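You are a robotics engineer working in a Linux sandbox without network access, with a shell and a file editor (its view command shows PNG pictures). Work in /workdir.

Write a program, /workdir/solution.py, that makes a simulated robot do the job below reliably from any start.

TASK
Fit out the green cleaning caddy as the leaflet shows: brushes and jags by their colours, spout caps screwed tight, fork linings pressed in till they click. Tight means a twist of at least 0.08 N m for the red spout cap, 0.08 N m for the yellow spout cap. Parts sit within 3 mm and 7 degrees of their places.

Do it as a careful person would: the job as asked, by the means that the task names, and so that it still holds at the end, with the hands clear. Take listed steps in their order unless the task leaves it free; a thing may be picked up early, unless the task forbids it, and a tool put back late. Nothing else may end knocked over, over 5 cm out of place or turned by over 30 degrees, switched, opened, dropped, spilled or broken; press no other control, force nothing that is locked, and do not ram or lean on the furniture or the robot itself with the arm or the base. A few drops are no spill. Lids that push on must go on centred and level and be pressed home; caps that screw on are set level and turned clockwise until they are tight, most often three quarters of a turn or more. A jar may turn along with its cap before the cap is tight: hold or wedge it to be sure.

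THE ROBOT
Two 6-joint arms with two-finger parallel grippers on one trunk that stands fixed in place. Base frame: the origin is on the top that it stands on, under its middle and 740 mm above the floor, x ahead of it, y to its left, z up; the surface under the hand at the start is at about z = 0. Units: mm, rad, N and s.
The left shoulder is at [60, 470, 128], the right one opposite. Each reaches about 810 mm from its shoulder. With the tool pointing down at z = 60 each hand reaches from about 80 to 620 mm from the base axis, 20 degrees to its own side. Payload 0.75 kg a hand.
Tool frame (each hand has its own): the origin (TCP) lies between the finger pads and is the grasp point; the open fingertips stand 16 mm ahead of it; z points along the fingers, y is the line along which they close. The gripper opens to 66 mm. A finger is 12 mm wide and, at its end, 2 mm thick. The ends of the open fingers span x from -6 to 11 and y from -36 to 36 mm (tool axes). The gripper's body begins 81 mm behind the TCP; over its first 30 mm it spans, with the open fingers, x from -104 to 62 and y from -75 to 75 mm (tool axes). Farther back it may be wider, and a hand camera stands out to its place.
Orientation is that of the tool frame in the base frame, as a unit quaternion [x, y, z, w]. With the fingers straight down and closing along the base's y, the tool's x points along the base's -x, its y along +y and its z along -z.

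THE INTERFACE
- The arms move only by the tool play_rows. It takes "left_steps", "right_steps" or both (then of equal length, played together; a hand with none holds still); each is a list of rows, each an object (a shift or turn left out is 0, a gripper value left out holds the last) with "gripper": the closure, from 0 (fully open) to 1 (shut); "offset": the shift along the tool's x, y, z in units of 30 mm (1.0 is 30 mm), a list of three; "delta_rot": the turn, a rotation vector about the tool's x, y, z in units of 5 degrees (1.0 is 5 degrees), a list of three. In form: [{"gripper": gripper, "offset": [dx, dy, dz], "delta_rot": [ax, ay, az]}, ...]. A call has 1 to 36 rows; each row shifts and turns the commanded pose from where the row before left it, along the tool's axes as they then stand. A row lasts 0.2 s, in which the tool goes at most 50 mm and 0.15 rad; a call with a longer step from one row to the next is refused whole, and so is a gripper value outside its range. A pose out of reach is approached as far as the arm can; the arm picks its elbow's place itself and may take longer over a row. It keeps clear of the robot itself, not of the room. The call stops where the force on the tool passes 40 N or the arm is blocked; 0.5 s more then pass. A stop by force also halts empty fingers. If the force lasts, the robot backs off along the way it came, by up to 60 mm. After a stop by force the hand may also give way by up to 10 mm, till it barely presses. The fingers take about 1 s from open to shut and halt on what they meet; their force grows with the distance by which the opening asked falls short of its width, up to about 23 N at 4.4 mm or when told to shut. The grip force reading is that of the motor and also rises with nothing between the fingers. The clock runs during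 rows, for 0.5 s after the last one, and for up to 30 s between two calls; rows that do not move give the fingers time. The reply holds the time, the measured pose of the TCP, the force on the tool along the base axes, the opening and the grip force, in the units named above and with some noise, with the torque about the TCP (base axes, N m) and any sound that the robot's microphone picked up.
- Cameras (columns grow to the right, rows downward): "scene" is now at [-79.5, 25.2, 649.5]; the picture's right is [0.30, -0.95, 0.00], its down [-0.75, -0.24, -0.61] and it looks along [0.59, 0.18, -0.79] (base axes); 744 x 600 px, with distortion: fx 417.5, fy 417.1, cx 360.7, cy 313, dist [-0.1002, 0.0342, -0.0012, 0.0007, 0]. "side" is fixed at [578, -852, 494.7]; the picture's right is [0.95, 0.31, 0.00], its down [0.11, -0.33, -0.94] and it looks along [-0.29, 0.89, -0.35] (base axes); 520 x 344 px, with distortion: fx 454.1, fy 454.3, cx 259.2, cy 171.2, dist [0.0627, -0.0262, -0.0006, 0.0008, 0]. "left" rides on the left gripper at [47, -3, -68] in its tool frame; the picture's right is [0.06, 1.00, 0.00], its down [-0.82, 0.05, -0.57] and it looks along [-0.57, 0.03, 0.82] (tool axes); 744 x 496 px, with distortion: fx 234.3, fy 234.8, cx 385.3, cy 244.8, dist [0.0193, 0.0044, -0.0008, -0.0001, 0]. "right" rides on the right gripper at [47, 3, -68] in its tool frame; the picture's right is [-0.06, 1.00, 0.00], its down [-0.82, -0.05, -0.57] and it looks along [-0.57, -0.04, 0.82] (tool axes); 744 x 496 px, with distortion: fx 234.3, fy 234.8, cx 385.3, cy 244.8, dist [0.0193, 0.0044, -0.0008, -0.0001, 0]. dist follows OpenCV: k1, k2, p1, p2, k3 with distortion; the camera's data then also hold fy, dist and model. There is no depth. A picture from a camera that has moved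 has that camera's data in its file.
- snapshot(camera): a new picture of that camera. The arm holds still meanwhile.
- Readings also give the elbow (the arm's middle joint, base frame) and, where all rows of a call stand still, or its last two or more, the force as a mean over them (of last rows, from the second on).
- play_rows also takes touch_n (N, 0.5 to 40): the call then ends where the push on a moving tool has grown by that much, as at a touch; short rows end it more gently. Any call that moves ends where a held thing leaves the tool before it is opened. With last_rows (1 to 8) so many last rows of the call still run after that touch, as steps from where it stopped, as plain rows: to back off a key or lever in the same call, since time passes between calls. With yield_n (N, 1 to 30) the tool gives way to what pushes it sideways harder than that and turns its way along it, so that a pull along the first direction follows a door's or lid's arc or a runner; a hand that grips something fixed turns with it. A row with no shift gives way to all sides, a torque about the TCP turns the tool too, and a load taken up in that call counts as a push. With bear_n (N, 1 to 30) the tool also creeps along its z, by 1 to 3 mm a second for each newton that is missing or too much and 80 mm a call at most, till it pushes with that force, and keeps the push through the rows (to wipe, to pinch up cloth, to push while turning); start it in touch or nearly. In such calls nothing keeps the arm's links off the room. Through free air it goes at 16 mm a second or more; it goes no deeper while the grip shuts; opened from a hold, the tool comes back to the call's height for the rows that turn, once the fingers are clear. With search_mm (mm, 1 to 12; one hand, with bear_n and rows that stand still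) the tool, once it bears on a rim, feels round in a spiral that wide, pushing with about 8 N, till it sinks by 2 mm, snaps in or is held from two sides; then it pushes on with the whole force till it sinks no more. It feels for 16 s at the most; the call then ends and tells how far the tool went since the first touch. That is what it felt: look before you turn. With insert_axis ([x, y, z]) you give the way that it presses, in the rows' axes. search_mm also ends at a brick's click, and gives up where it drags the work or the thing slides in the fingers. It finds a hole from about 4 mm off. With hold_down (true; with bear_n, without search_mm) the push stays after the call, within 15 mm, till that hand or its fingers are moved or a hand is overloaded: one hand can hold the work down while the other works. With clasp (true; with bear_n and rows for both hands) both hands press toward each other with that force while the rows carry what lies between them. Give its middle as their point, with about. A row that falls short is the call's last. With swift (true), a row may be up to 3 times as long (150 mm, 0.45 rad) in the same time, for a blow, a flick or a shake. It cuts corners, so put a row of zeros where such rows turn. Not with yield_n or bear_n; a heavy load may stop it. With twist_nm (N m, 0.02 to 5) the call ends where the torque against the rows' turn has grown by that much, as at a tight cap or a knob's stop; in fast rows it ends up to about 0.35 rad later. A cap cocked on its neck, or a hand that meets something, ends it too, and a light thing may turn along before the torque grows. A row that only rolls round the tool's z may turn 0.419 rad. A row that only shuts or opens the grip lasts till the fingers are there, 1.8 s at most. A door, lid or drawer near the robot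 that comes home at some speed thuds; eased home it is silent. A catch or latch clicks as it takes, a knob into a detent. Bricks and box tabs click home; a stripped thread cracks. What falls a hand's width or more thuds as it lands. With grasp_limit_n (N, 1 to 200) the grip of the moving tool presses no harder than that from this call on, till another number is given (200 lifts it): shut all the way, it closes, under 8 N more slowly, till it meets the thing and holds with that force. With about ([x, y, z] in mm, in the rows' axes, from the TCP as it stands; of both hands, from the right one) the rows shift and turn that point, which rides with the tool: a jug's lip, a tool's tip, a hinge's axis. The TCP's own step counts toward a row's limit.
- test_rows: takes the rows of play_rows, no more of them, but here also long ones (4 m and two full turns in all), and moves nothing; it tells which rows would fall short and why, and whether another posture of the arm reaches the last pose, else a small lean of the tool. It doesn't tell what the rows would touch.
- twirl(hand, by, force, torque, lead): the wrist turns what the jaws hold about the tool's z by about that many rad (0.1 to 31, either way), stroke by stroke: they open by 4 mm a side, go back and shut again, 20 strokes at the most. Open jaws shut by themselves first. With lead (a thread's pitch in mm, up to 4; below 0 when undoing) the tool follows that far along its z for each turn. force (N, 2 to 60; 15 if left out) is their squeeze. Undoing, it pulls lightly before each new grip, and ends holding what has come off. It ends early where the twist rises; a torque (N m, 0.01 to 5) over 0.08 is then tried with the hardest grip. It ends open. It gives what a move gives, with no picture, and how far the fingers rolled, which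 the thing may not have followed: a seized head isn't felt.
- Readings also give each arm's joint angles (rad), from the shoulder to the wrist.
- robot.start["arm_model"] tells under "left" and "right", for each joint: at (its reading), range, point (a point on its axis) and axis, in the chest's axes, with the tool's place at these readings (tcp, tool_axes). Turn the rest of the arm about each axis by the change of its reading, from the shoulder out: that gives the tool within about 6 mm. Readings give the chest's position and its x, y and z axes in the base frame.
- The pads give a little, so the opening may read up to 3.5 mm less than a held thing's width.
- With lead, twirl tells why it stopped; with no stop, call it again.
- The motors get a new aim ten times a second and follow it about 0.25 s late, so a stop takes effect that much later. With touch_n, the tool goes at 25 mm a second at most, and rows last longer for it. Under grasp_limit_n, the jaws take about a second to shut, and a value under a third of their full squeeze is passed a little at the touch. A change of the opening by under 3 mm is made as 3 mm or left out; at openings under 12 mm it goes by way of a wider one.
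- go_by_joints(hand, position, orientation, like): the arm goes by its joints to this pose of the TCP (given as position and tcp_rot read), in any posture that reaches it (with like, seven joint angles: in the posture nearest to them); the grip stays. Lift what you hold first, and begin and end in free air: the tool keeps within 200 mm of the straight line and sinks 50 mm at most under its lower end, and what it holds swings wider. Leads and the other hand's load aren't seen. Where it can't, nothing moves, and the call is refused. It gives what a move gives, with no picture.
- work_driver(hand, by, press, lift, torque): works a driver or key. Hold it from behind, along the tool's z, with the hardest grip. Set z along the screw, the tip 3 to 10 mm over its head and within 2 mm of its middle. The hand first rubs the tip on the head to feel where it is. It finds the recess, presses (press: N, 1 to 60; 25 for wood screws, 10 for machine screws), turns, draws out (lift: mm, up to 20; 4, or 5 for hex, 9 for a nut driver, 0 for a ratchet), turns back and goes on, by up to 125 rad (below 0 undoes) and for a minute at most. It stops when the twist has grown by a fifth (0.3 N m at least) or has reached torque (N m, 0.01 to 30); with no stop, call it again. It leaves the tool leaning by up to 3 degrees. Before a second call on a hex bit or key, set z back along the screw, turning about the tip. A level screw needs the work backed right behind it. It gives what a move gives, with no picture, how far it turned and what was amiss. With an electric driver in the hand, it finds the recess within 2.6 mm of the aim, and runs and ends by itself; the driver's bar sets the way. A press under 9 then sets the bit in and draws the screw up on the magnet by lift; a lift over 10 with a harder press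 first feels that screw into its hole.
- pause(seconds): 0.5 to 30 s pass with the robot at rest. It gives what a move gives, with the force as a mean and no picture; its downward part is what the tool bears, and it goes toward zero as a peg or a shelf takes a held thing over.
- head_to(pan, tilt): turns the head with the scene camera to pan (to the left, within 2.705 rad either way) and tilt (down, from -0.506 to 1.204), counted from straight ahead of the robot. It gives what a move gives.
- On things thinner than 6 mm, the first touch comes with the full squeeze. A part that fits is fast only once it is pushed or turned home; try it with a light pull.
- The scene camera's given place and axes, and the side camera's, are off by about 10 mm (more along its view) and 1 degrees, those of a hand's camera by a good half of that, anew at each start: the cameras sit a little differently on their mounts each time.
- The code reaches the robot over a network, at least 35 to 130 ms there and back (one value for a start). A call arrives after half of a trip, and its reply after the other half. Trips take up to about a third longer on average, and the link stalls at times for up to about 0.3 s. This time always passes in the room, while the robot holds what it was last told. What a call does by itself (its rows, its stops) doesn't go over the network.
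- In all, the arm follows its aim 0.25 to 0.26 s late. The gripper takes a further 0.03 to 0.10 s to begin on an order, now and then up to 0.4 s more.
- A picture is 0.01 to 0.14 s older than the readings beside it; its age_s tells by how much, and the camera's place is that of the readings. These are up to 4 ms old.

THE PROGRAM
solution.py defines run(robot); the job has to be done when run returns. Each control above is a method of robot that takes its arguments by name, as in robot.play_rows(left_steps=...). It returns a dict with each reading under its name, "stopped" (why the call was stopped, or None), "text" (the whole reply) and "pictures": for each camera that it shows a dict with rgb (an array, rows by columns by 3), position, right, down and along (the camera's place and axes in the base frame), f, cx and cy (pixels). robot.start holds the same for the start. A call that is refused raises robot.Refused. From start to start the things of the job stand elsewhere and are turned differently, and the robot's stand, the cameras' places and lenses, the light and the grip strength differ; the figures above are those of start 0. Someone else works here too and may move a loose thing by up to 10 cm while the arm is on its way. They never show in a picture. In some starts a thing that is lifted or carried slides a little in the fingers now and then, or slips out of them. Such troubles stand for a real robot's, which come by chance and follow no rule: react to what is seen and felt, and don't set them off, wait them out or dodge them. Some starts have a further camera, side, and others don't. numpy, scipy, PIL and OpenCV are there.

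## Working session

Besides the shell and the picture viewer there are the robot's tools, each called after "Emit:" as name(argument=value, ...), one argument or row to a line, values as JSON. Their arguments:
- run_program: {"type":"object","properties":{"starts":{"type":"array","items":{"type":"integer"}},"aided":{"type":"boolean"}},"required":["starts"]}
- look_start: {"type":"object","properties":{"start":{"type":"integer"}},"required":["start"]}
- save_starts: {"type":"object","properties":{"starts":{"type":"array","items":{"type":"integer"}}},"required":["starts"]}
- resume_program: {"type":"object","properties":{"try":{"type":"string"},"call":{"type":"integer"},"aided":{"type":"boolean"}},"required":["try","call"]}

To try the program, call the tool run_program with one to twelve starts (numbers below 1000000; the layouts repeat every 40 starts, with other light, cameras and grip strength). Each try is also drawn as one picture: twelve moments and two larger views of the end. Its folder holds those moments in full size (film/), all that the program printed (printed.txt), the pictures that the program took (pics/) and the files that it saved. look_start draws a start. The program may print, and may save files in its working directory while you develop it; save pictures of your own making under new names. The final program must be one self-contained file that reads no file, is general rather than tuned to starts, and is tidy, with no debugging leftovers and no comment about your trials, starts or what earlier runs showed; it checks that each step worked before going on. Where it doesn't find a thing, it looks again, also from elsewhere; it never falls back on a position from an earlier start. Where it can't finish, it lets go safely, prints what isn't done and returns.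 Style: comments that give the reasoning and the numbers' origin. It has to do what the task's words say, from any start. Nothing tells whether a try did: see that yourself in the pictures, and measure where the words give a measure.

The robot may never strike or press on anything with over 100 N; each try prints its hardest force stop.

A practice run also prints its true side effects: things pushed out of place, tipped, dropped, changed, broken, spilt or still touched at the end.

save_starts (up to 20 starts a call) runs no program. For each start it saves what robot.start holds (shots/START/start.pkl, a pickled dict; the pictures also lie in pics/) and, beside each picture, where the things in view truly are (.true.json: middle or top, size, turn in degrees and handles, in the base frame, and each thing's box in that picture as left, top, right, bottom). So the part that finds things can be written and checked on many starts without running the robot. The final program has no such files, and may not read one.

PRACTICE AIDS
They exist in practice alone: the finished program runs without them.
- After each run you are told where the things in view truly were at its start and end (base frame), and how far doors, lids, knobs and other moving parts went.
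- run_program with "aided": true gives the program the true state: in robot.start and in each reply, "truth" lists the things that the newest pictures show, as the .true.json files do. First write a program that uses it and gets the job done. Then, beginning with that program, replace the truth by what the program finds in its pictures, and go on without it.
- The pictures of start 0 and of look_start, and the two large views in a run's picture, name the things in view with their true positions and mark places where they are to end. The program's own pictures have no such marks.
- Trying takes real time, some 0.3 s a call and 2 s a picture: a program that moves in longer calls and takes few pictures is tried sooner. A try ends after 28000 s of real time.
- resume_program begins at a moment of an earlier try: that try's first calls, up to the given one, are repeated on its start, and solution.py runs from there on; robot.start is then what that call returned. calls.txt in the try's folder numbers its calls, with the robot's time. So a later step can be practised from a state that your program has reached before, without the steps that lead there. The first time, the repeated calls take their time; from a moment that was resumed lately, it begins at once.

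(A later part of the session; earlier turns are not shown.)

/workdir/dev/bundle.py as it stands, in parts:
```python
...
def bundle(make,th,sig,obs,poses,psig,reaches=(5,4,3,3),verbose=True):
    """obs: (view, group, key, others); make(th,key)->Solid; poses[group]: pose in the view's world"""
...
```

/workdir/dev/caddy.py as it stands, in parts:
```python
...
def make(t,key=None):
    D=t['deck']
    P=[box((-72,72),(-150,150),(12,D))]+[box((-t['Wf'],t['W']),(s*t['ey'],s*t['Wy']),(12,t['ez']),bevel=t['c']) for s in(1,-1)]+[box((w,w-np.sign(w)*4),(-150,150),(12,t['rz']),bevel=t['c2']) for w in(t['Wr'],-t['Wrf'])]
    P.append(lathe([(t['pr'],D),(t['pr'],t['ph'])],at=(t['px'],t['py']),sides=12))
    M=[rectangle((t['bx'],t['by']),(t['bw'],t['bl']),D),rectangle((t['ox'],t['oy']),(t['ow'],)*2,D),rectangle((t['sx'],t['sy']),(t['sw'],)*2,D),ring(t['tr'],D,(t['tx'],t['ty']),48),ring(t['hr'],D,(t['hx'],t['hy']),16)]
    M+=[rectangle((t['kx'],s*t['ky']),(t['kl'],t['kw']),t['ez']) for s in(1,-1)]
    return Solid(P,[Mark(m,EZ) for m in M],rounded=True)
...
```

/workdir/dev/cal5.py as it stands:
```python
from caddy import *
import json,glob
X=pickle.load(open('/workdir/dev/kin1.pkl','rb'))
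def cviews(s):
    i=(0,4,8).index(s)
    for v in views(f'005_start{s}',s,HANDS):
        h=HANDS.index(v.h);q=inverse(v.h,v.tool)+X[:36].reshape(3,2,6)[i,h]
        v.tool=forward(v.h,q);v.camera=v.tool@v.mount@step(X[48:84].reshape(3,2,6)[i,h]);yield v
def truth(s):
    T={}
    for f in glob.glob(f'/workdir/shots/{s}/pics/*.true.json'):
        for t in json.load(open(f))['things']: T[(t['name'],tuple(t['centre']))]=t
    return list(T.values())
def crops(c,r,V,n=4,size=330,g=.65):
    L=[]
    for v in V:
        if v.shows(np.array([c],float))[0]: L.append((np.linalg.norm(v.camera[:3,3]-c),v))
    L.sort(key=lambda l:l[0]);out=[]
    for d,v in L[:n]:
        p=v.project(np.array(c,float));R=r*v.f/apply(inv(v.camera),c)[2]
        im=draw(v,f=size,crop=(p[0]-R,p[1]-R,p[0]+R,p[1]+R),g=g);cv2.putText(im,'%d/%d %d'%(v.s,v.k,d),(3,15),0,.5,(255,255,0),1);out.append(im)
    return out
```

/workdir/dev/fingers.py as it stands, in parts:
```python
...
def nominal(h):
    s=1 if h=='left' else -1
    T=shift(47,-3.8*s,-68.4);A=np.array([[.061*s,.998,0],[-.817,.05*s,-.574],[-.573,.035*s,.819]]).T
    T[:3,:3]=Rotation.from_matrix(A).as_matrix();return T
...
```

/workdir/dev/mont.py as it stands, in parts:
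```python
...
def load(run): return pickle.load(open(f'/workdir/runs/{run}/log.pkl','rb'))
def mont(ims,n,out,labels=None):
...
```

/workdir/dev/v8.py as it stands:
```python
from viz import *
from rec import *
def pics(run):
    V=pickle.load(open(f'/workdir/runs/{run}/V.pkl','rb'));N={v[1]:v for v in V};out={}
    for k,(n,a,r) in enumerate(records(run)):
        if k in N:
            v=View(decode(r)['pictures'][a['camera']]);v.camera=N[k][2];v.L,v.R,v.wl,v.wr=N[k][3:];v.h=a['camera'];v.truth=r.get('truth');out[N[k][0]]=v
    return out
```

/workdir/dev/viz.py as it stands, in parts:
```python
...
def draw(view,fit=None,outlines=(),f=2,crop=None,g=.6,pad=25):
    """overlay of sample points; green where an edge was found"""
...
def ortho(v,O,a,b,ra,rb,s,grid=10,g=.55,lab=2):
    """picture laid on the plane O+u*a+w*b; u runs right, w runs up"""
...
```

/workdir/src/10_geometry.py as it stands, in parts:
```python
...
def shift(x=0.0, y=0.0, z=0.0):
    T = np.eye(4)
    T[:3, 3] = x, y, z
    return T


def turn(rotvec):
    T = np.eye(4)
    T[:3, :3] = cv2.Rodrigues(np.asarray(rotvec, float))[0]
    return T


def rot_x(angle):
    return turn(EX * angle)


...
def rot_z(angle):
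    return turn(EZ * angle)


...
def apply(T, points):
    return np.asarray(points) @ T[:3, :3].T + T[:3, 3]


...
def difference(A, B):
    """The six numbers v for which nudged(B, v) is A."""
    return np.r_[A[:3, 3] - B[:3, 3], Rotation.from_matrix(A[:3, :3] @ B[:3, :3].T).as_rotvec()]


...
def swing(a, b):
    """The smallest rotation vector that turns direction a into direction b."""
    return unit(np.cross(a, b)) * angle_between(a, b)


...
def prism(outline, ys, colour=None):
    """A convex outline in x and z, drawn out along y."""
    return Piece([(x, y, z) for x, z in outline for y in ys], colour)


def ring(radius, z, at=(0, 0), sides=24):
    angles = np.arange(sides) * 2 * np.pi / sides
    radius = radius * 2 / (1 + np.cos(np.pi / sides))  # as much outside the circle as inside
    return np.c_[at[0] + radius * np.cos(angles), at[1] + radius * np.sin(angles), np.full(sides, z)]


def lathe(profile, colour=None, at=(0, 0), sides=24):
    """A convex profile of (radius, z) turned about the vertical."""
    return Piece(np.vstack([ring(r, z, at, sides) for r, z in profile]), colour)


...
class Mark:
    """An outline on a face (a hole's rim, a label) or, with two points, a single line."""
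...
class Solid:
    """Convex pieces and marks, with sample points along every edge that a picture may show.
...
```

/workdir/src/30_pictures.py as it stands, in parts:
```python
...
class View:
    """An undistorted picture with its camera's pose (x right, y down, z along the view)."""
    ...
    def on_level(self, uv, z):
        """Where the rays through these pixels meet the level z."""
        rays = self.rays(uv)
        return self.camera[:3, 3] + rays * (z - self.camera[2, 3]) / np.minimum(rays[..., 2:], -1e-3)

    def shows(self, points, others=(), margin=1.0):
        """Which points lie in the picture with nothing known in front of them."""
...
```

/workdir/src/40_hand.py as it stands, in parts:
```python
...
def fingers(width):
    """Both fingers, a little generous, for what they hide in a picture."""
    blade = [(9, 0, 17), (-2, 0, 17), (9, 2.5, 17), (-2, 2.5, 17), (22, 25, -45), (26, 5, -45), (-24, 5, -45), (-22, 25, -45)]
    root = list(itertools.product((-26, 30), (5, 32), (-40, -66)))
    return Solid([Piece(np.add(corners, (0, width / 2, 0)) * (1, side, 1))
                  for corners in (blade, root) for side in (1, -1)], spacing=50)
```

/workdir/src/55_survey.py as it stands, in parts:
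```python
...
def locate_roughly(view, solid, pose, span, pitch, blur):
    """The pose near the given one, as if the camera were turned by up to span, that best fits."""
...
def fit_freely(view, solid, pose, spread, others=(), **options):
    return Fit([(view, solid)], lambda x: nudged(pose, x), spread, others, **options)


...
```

View /workdir/pics/a.png

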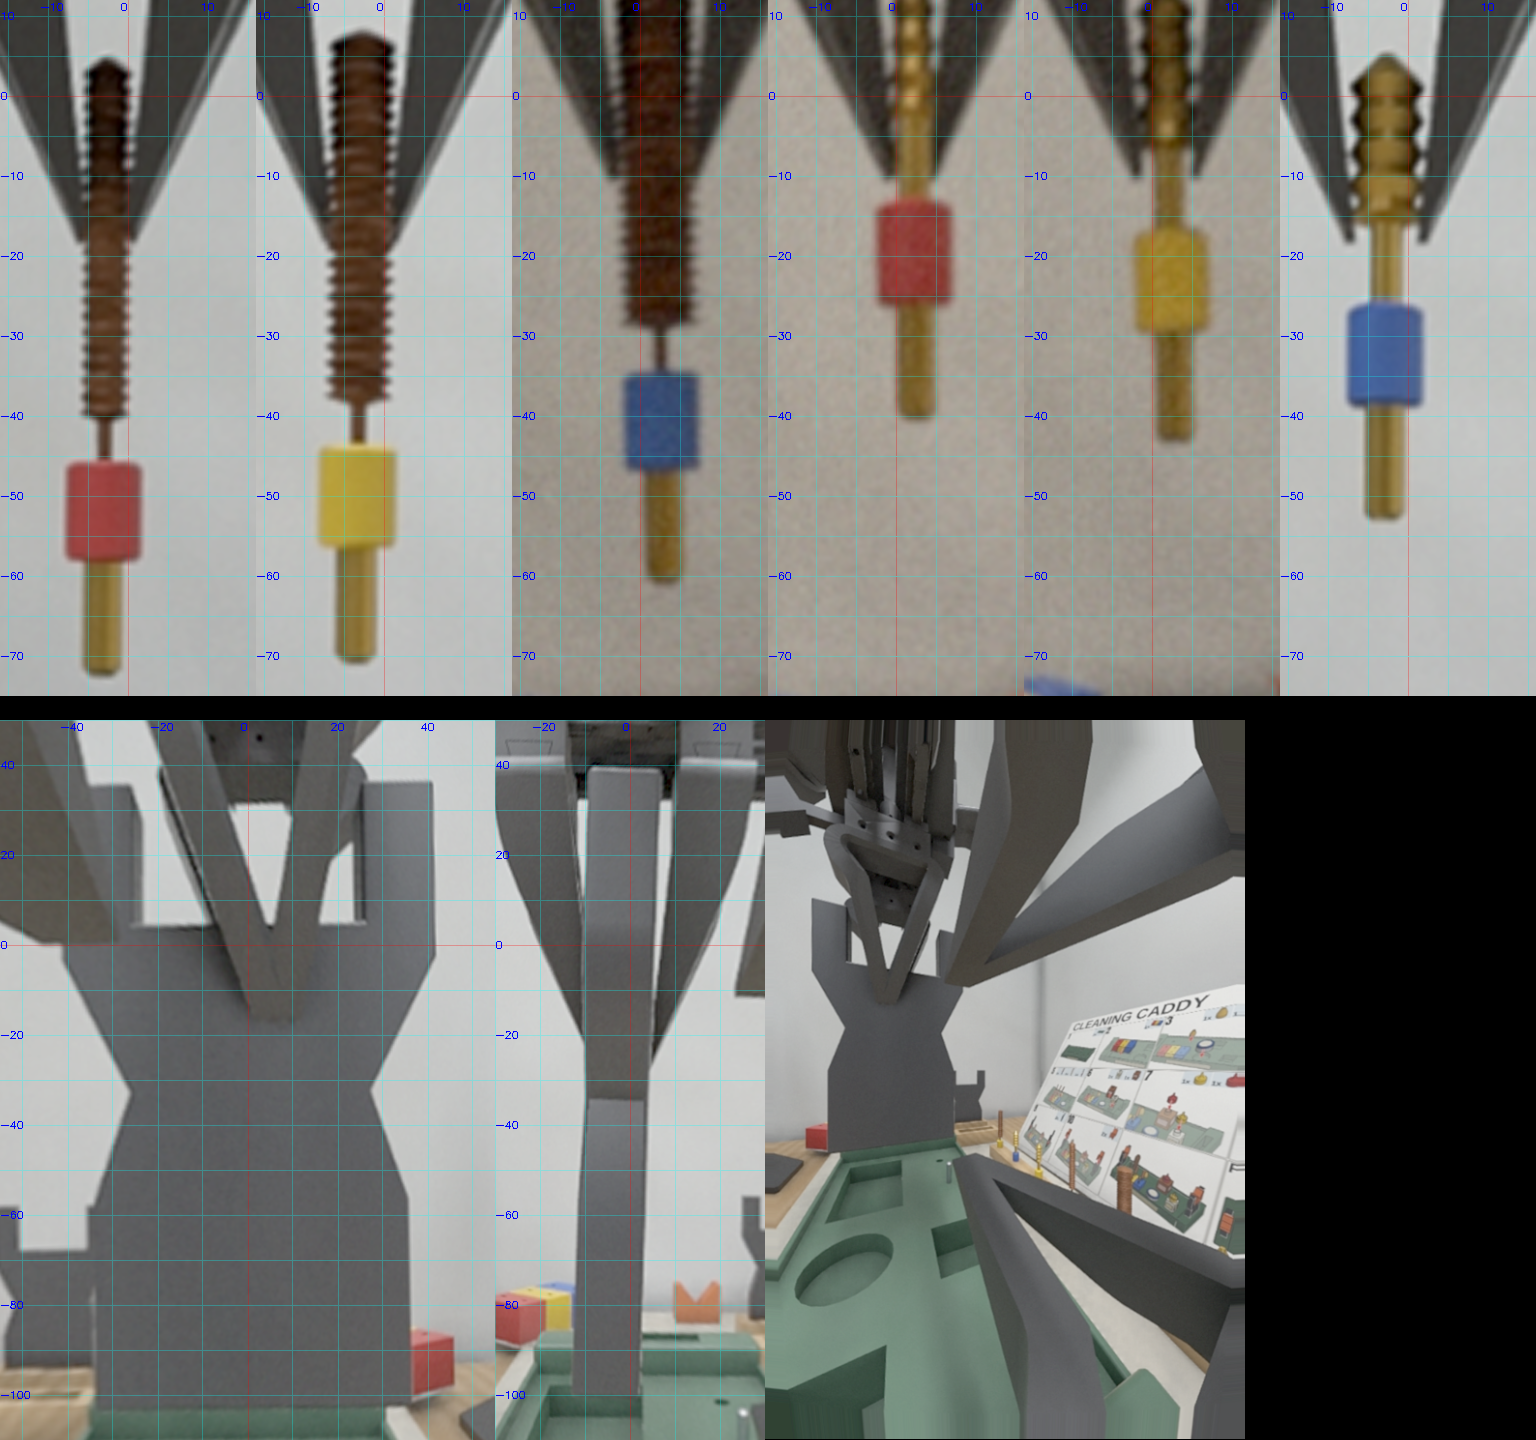

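```bash
cd /workdir/dev; cat > /tmp/c.py <<'E'
import sys;sys.path.insert(0,'/workdir/dev')
from cal5 import *
from v8 import pics
I=[];W=[]
for s in(0,4,8):
    for v in cviews(s):
        if v.k<12 and v.k>1: continue
        hsv=cv2.cvtColor(v.rgb,cv2.COLOR_RGB2HSV)
        for nm,m in(('r',((hsv[...,0]<4)|(hsv[...,0]>172))&(hsv[...,1]>130)),('y',(abs(hsv[...,0]-25.)<5)&(hsv[...,1]>160)&(hsv[...,2]>110))):
            n,l,st,c=cv2.connectedComponentsWithStats(m.astype(np.uint8))
            for i in range(1,n):
                p=v.on_level(c[i],25);d=np.linalg.norm(p-v.camera[:3,3]);a=st[i,4]*(d/v.f)**2
                if 400<a<1500 and p[1]<60 and p[1]>-240 and 200<p[0]<500 and d<200 and st[i,1]>3 and st[i,0]>3: W.append((d,s,v.k,nm,p,v))
W.sort(key=lambda w:w[0])
for d,s,k,nm,p,v in W[:20]:
    print(s,k,nm,p,int(d));I.append(ortho(v,p,-EY,EX,(-35,35),(-35,35),4.6,g=.7,grid=10,lab=1))
mont(I,5,'a',['%d/%d'%w[1:3] for w in W])
E
python3 /tmp/c.py
```

```text
4 44 r [331.25 -42.59  25.  ] 153
4 44 y [ 354.99 -159.49   25.  ] 161
4 40 y [ 356.  -156.3   25. ] 183
4 45 r [332.69 -37.17  25.  ] 184
0 44 r [ 233.48 -106.54   25.  ] 185
8 35 y [ 394.48 -102.8    25.  ] 191
4 49 y [ 355.45 -157.77   25.  ] 192
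4 48 r [331.09 -42.88  25.  ] 194
0 49 y [ 338.01 -104.83   25.  ] 196
4 49 r [331.85 -41.04  25.  ] 199
```

View /workdir/pics/a.png

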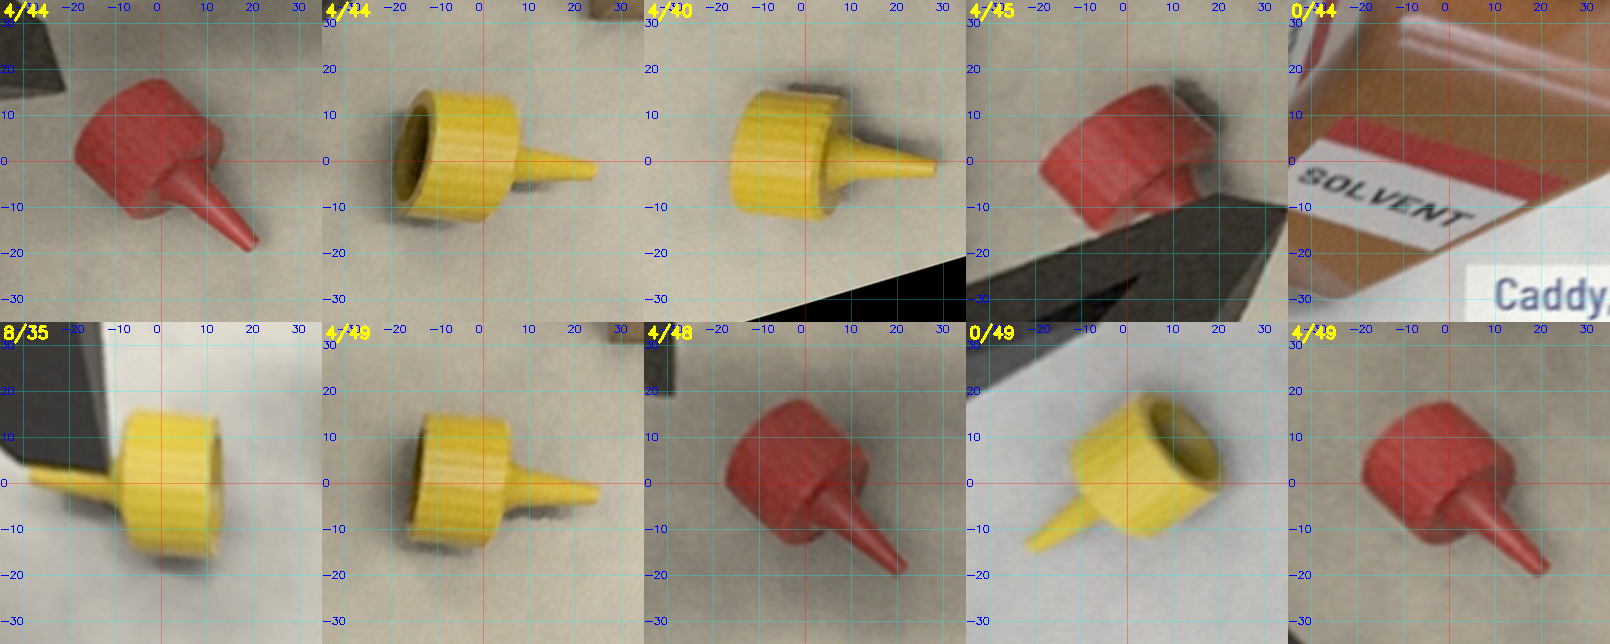

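```bash
cd /workdir/dev; cat > shapes.py <<'E'
from cal5 import *
from v8 import pics
def sq(h,zs,c,b):
    return box((-h,h),(-h,h),zs,c,bevel=b)
def bottle(t,key=None):
    h=t['h'];P=[box((-h,h),(-h,h),(0,t['sh']),None,t['b']),lathe([(t['nr'],t['sh']-1),(t['nr'],t['top'])])]
    M=[Mark(ring(t['ir'],t['top']),EZ)]
    for k in range(4):
        R=rot_z(k*np.pi/2);w=t['lw']
        for z0,z1 in((t['l1'],t['l2']),): M.append(Mark(apply(R,[(h,-w,z0),(h,w,z0),(h,w,z1),(h,-w,z1)]),R[:3,0]))
        if 'l0' in t:
            for a,b in(((-w,t['l0']),(w,t['l0'])),((-w,t['l0']),(-w,t['l1'])),((w,t['l0']),(w,t['l1']))): M.append(Mark(apply(R,[(h,*a),(h,*b)]),R[:3,0]))
    return Solid(P,M,rounded=True)
def tin(t,key=None):
    return Solid([lathe([(t['r0'],0),(t['r0'],t['z1'])],sides=36),lathe([(t['r1'],t['z1']),(t['r1'],t['z2'])],sides=36)],[Mark(ring(t['r2'],t['z2'],sides=36),EZ)])
def guide(t,key=None):
    return Solid([lathe([(t['r0'],0),(t['r1'],4),(t['r2'],10),(t['r3'],18),(t['r4'],t['top'])])],[Mark(ring(t['ir'],t['top'],sides=16),EZ),Mark(ring(t['ir'],0,sides=16),-EZ)])
def block(t,key=None):
    w=t['w'];H=t['H'];L=t['L'];s=t['s']
    P=[box((-w,w),(-L,L),(0,H))];M=[Mark(ring(t['hr'],H,(x*t['hx'],y*t['hy']),12),EZ) for x in(1,-1) for y in(-1,0,1)]
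    for y in(s,-s): M+=[Mark([(-w,y,H),(w,y,H)],EZ)]+[Mark([(x*w,y,0),(x*w,y,H)],x*EX) for x in(1,-1)]
    return Solid(P,M)
def lining(t,key=None):
    w,T,g,H=t['w'],t['T'],t['g'],t['H'];P=[]
    for s in(1,-1):
        P.append(prism([(0,t['gz']),(s*w,t['gz']),(s*w,H),(s*t['vx'],H),(0,t['vz'])],(-T,T)));P.append(box((-w,w),(s*g,s*T),(0,t['gz'])))
    return Solid(P)
def cap(t,key=None):
    return Solid([lathe([(t['r'],0),(t['r'],t['h'])]),lathe([(t['r1'],t['h']),(t['r2'],t['z2'])],sides=16),lathe([(t['r2'],t['z2']),(t['r3'],t['top'])],sides=12)],[Mark(ring(t['ir'],0),-EZ)])
def fork(t,key=None):
    T=t['T'];y=(-T,T)
    sym=lambda *p:[(s*x,z) for x,z in p for s in(1,-1)]
    P=[prism(sym((t['x0'],0),(t['x0'],t['z1']),(t['x2'],t['z2'])),y),prism(sym((t['x2'],t['z2']),(t['x3'],t['z3']),(t['x3'],t['z4'])),y)]
    P+=[box((s*t['xi'],s*t['x3']),y,(t['z4'],t['top'])) for s in(1,-1)]
    return Solid(P)
def handle(t,key=None):
    return Solid([lathe([(t['sr'],0),(t['sr'],t['z0'])],sides=12),lathe([(t['r0'],t['z0']),(t['r1'],40),(t['r2'],60),(t['r3'],80),(t['r4'],98),(t['r5'],110)])])
def rod(t,key):
    P=[lathe([(t['sr'],0),(t['sr'],t['z0'])],sides=12),lathe([(t['cr'],t['z0']),(t['cr'],t['z1'])],sides=16)]
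    k,c=key;r=t[k+c]
    if k=='b': P+=[lathe([(t['wr'],t['z1']),(t['wr'],t['bz'])],sides=8),lathe([(r,t['bz']),(r,73.5),(.5,75)],sides=16)]
    else: P+=[lathe([(t['nr'],t['z1']),(t['nr'],t['jz'])],sides=12),lathe([(r,t['jz']),(r,53),(.5,57)],sides=16)]
    return Solid(P,spacing=1.5)
def rests(S,ups,z,c,n):
    for up in ups:
        R=turn(swing(up,EZ)) if up[2]>-.9 else rot_x(np.pi)
        for a in np.arange(n)*2*np.pi/n:
            T=rot_z(a)@R;T[:2,3]=np.array(c[:2])-apply(T,S.centre)[:2];T[2,3]=z-apply(T,S.corners)[:,2].min();yield T
def search(S,V,poses):
    best=[]
    for p in poses:
        fs=[fit_freely(v,S,p,[4,4,2,.01,.01,.1],search=6,reaches=(4,3),limit=100) for v in V[:2]];best.append((sum(f.support for f in fs),fs[0].pose))
    return max(best,key=lambda b:b[0])
def near(V,c,dmax=240):
    L=sorted([(np.linalg.norm(v.camera[:3,3]-c),i) for i,v in enumerate(V) if v.shows(np.array(c)+[[0,0,0],[15,0,0],[-15,0,0],[0,15,0],[0,-15,0]]).all()]);return [V[i] for d,i in L if d<dmax]
V={s:[v for v in cviews(s) if v.k>=12 or v.k<2] for s in(0,4,8)}
def go(name,make,th,sig,items,psig=[2,2,.7,.015,.015,.03],thr=.55):
    obs=[];poses=[]
    for vs,p,key in items:
        S=make(th,key)
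        for v in vs:
            f=fit_freely(v,S,p,[4,4,2,.02,.02,.04],search=8,reaches=(5,4,3))
            if f.support>thr and f.count>35: obs.append((v,len(poses),key,()));poses.append(f.pose)
    print(name,len(obs));t,P,sup=bundle(make,th,sig,obs,poses,psig)
    ix=np.argsort([np.linalg.norm(o[0].camera[:3,3]-p[:3,3]) for o,p in zip(obs,P)])[:6]
    I=[draw(obs[i][0],Fit([(obs[i][0],make(t,obs[i][2]))],lambda x:P[i],[1],reaches=(3,)),f=270,crop='auto',pad=8) for i in ix]
    return I+[I[0]*0]*(6-len(I))
def upright(name,dmax=240,yaw0=0):
    for s in V:
        for t in truth(s):
            if t['name']==name and t['tilt']==0: yield near(V[s],t['centre'],dmax),shift(*t['centre'][:2],t['foot_top_z'][0])@rot_z((t['yaw']+yaw0)*DEG),0
if __name__=='__main__':
    I=[]
    I+=go('solvent',bottle,dict(h=22.01,sh=70.1,b=2,nr=10.5,top=86,ir=8,lw=18.1,l0=28,l1=48.1,l2=54),{'*':3,'h':.01,'top':.01,'l0':6,'l1':6,'l2':6},upright('square solvent bottle'),thr=.4)
    I+=go('oil',bottle,dict(h=17.01,sh=64.1,b=2,nr=10.5,top=80,ir=8,lw=14.1,l1=47.1,l2=52),{'*':3,'h':.01,'top':.01,'l1':6,'l2':6},upright('square oil bottle'),thr=.3)
    I+=go('tin',tin,dict(r0=25,r1=25.2,r2=19,z1=22.2,z2=30),{'*':1.5,'z2':.01,'r1':.1},upright('patch tin'))
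    I+=go('guide',guide,dict(r0=7,r1=9.5,r2=10,r3=8.5,r4=4.5,top=30,ir=3),{'*':1,'top':.01},upright('brass rod guide'))
    I+=go('block',block,dict(w=28.02,L=52.5,H=40,s=17.5,hr=2.8,hx=14,hy=35),{'*':1,'L':.01},upright('three colour tip block',yaw0=90))
    I+=go('handle',handle,dict(sr=4,z0=20.1,r0=7,r1=10,r2=11.6,r3=12,r4=11,r5=8.5),{'*':1.5},upright('wooden rod handle'),thr=.3)
    mont(I,6,'a')
E
time python3 shapes.py
```

```text
solvent 10
rms 0.47 support [0.58 0.76 0.86 0.95]
h=22.00(0.01) sh=72.78(0.08) b=3.38(0.06) nr=9.54(0.04) top=86.00(0.01) ir=7.86(0.03) lw=16.98(0.05) l0=30.78(0.15) l1=49.90(0.11) l2=55.96(0.10)
oil 9
rms 0.47 support [0.74 0.79 0.81 0.9 ]
h=17.01(0.01) sh=66.25(0.10) b=3.07(0.07) nr=9.25(0.04) top=80.00(0.01) ir=7.59(0.03) lw=13.07(0.10) l1=46.75(0.11) l2=51.49(0.10)
tin 3
rms 0.39 support [0.93 0.95 0.96 0.97]
r0=24.91(0.10) r1=25.14(0.06) r2=19.46(0.06) z1=22.03(0.17) z2=30.00(0.01)
guide 9
rms 0.33 support [0.79 0.93 0.98 1.  ]
r0=8.76(0.10) r1=9.35(0.08) r2=9.76(0.05) r3=8.21(0.05) r4=3.17(0.04) top=30.00(0.01) ir=3.13(0.04)
block 8
rms 0.32 support [0.94 0.94 0.98 1.  ]
w=27.96(0.02) L=52.51(0.01) H=38.26(0.10) s=17.45(0.02) hr=2.75(0.02) hx=15.13(0.02) hy=35.18(0.03)
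handle 10
rms 0.42 support [0.64 0.78 0.83 0.95]
sr=4.18(0.15) z0=19.22(0.35) r0=7.58(0.07) r1=10.00(1.50) r2=11.57(0.05) r3=11.91(0.04) r4=11.75(0.04) r5=7.99(0.03)
real	0m8.088s
user	0m7.265s
sys	0m0.404s
```

View /workdir/pics/a.png

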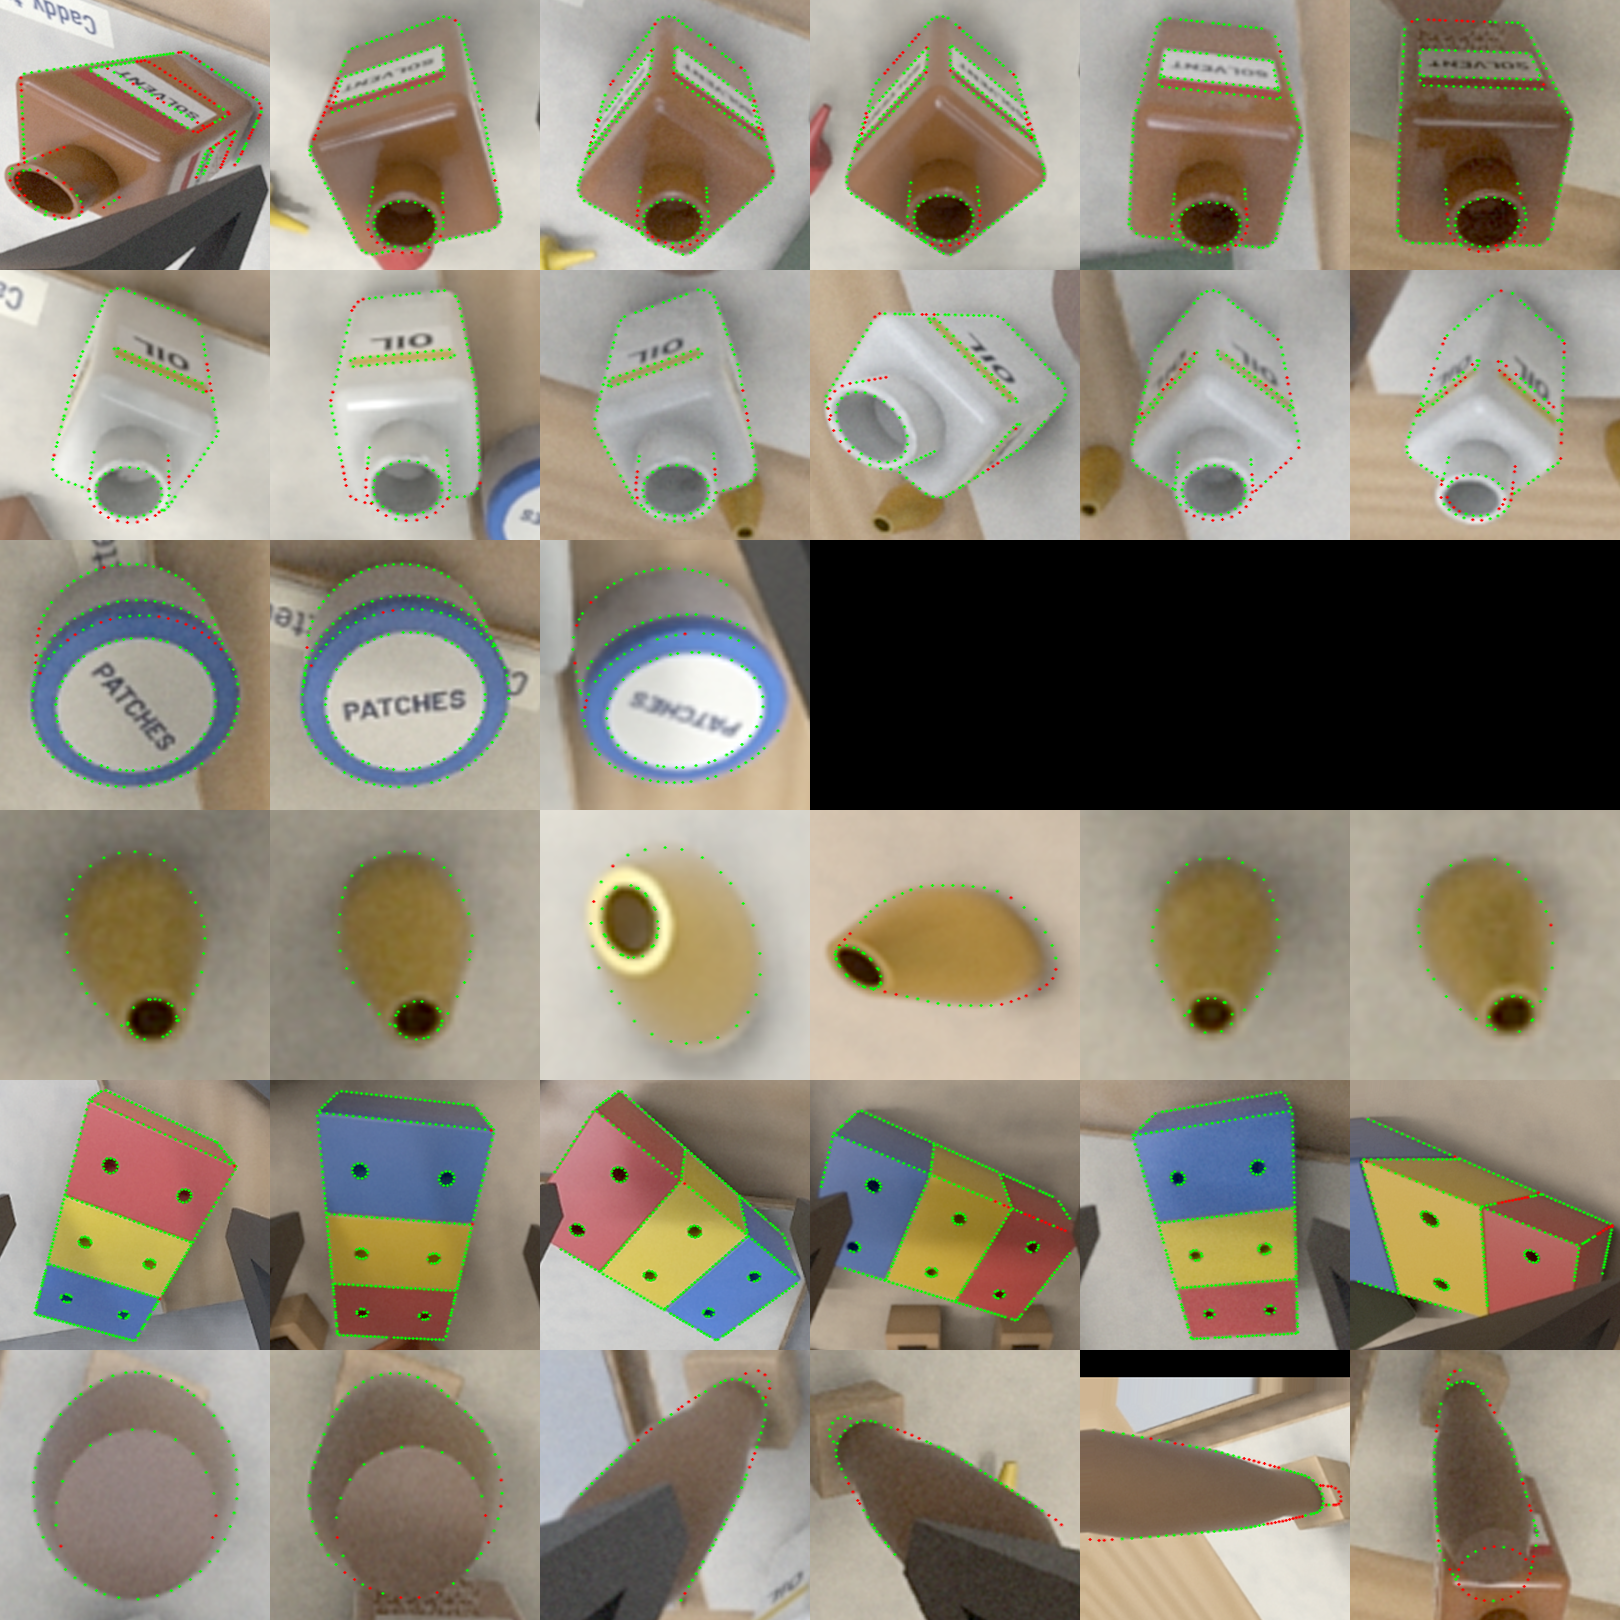

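```bash
cd /workdir/dev; cat > shapes2.py <<'E'
from shapes import *
I=[]
th=dict(w=25.02,T=12.52,g=8.3,gz=8.1,H=43,vx=19,vz=20)
it=[]
for s in V:
    for t in truth(s):
        if t['name']=='orange fork lining':
            vs=near(V[s],t['centre'],300)
            if not vs: continue
            S=lining(th);sc,p=search(S,vs,rests(S,[EZ if t['tilt']==0 else EY],12,t['centre'],36));it.append((vs,p,0))
I+=go('lining',lining,th,{'*':2,'w':.05},it)
th=dict(r=13.5,h=17,r1=7,r2=4,z2=21,r3=1.7,top=40,ir=11);it=[]
for s,c in((4,(331,-42)),(4,(355,-158)),(8,(394,-103)),(0,(338,-105))):
    vs=near(V[s],(*c,25),260);S=cap(th);p=max((search(S,vs,rests(S,[EX],12,np.add(c,d),24)) for d in((0,0),(6,0),(-6,0),(0,6),(0,-6))),key=lambda b:b[0])[1];it.append((vs,p,0))
I+=go('cap',cap,th,{'*':1.5,'top':.1},it)
it=[];P8=[pics('008_start8'),pics('008_start14')]
for P,sh in zip(P8,(50,100)):
    g=inv(P['fork gripped'].L)@shift(445,425+sh,15)
    for k in('fork side0','fork side-90','fork held','fork pre'):
        v=P[k];v.blockers=[(fingers(round(v.wl if v.h=='left' else v.wr)),inv(nominal(v.h)))]
        if v.h=='right': v.blockers.append((fingers(round(v.wl)),inv(v.camera)@v.L))
        it.append(([v],v.L@g if 'pre' not in k else shift(445,425+sh,15),0))
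I+=go('fork',fork,dict(T=8.02,x0=35.02,z1=45.1,x2=26.6,z2=69.1,x3=42.02,z3=100,z4=106.7,xi=25.6,top=140),{'*':1.5,'top':.02},it,psig=[3,3,3,.03,.03,.03])
it=[]
for P,sh in zip(P8,(50,100)):
  for n,y in(('red bore brush',162),('yellow bore brush',330),('blue bore brush',106),('red patch jag',50),('yellow patch jag',218),('blue patch jag',274)):
    if n+' held' not in P: continue
    g=inv(P[n+' gripped'].L)@shift(455,y+sh,18)
    for k in(' side0',' side-90',' held'):
        v=P[n+k];v.blockers=[(fingers(round(v.wl if v.h=='left' else v.wr)),inv(nominal(v.h)))]
        if v.h=='right': v.blockers.append((fingers(round(v.wl)),inv(v.camera)@v.L))
        it.append(([v],v.L@g@shift(0,0,0 if sh==50 or 'held' in k else 8),(n.split()[2][0],n[0])))
I+=go('rod',rod,dict(sr=2.4,z0=14.1,z1=26.1,cr=4.8,wr=.9,bz=32,nr=2,jz=36,br=2.7,by=3.7,bb=4.6,jr=2.5,jy=3.5,jb=4.5),{'*':.5,'z0':.05},it,psig=[3,3,3,.03,.03,.03])
mont(I,6,'a')
E
time python3 shapes2.py
```

```text
lining 17
rms 0.35 support [0.46 0.7  0.79 1.  ]
w=25.11(0.03) T=12.46(0.03) g=12.62(0.06) gz=8.61(0.05) H=43.24(0.08) vx=19.11(0.08) vz=19.08(0.11)
cap 14
rms 0.40 support [0.88 0.92 0.95 1.  ]
r=13.34(0.03) h=17.60(0.05) r1=6.40(0.14) r2=3.84(0.07) z2=22.88(0.31) r3=1.85(0.04) top=39.86(0.07) ir=11.08(0.15)
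fork 7
rms 0.46 support [0.66 0.74 0.86 0.94]
T=7.82(0.01) x0=35.04(0.13) z1=45.47(0.37) x2=26.87(0.09) z2=70.03(0.29) x3=42.02(0.07) z3=100.19(0.26) z4=107.70(0.18) xi=25.91(0.05) top=140.00(0.02)
rod 8
rms 0.30 support [0.84 0.87 0.94 1.  ]
sr=2.42(0.03) z0=14.13(0.05) z1=26.13(0.11) cr=4.71(0.03) wr=0.90(0.05) bz=32.17(0.14) nr=2.00(0.06) jz=36.40(0.31) br=2.67(0.04) by=3.46(0.05) bb=4.26(0.06) jr=2.50(0.50) jy=3.12(0.12) jb=4.50(0.50)
real	0m18.379s
user	0m17.639s
sys	0m0.499s
```

View /workdir/pics/a.png

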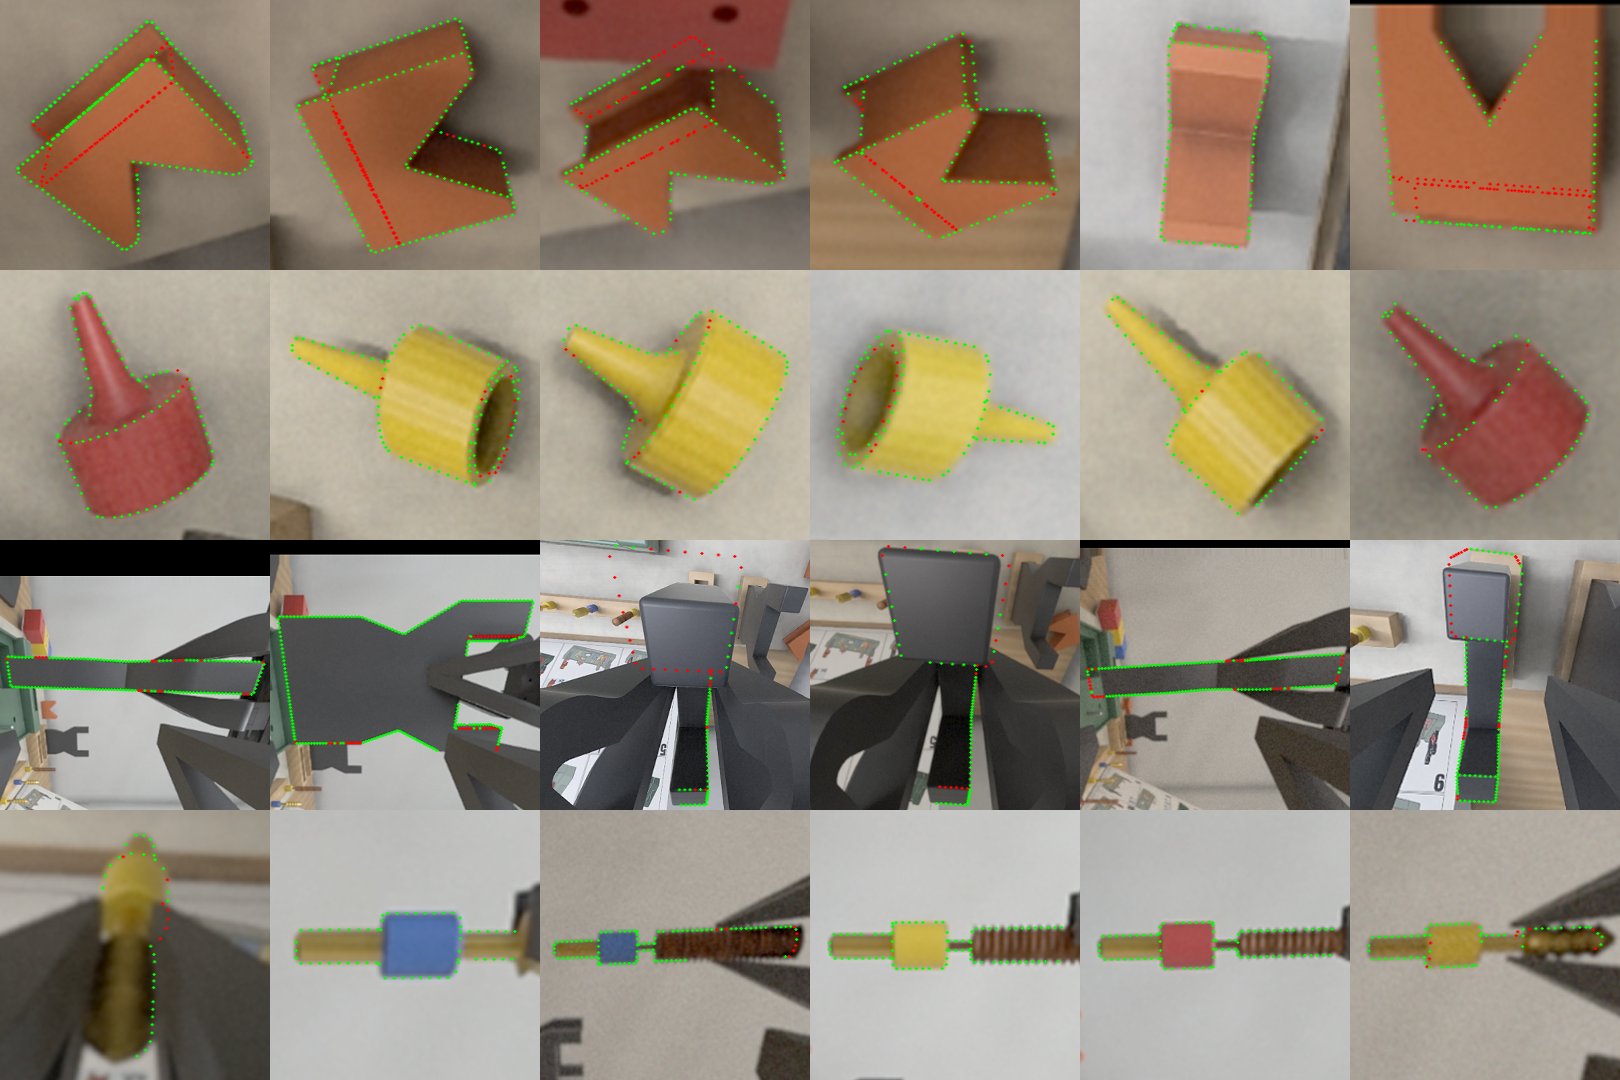

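```bash
cd /workdir/dev; cat > /tmp/c.py <<'E'
import sys;sys.path.insert(0,'/workdir/dev')
from cal5 import *
from v8 import pics
V={s:{v.k:v for v in cviews(s)} for s in(0,4)}
d=pickle.load(open('/workdir/shots/0/start.pkl','rb'));v=View(d['pictures']['scene'])
C=shift(311,187,0);p=locate_roughly(v,CADDY,C,3*DEG,.3*DEG,2);f=fit_freely(v,CADDY,p,[8,8,8,.01,.01,.01],reaches=(4,3,2));print(f.support,difference(f.pose,C));v.camera=C@inv(f.pose)@v.camera
A=ortho(v,(0,0,12),-EY,EX,(-700,330),(-100,720),1.0,grid=50,lab=1)
B=[ortho(V[0][37],(0,0,12),-EY,EX,(-660,-300),(330,700),1.4,grid=20),ortho(V[0][37],(0,0,0),-EY,EX,(-660,-300),(530,750),1.4,grid=20)]
A=np.hstack([np.pad(A,((0,10),(0,0),(0,0))),np.pad(np.vstack(B),((0,830-sum(map(len,B))),(0,0),(0,0)))])
side=View(d['pictures']['side']);p=locate_roughly(side,CADDY,C,3*DEG,.3*DEG,2);f=fit_freely(side,CADDY,p,[8,8,8,.01,.01,.01],reaches=(4,3,2));print(f.support,difference(f.pose,C));side.camera=C@inv(f.pose)@side.camera
P=pics('008_start8')
B=[ortho(P['hand0'],(0,70,0),EX,EZ,(380,760),(-20,330),1.5,grid=20),ortho(side,(0,0,0),EX,EZ,(-120,200),(-20,330),1.5,grid=20),ortho(P['fork side0'],(0,475-8,0),EX,EZ,(370,520),(-10,165),3,grid=10)]
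mont([A,np.hstack(B)],1,'a')
E
python3 /tmp/c.py
```

```text
0.87607825 [10.65  2.29 -3.22  0.02 -0.    0.  ]
0.8334985 [ 5.08  7.96 -0.71  0.   -0.   -0.01]
```

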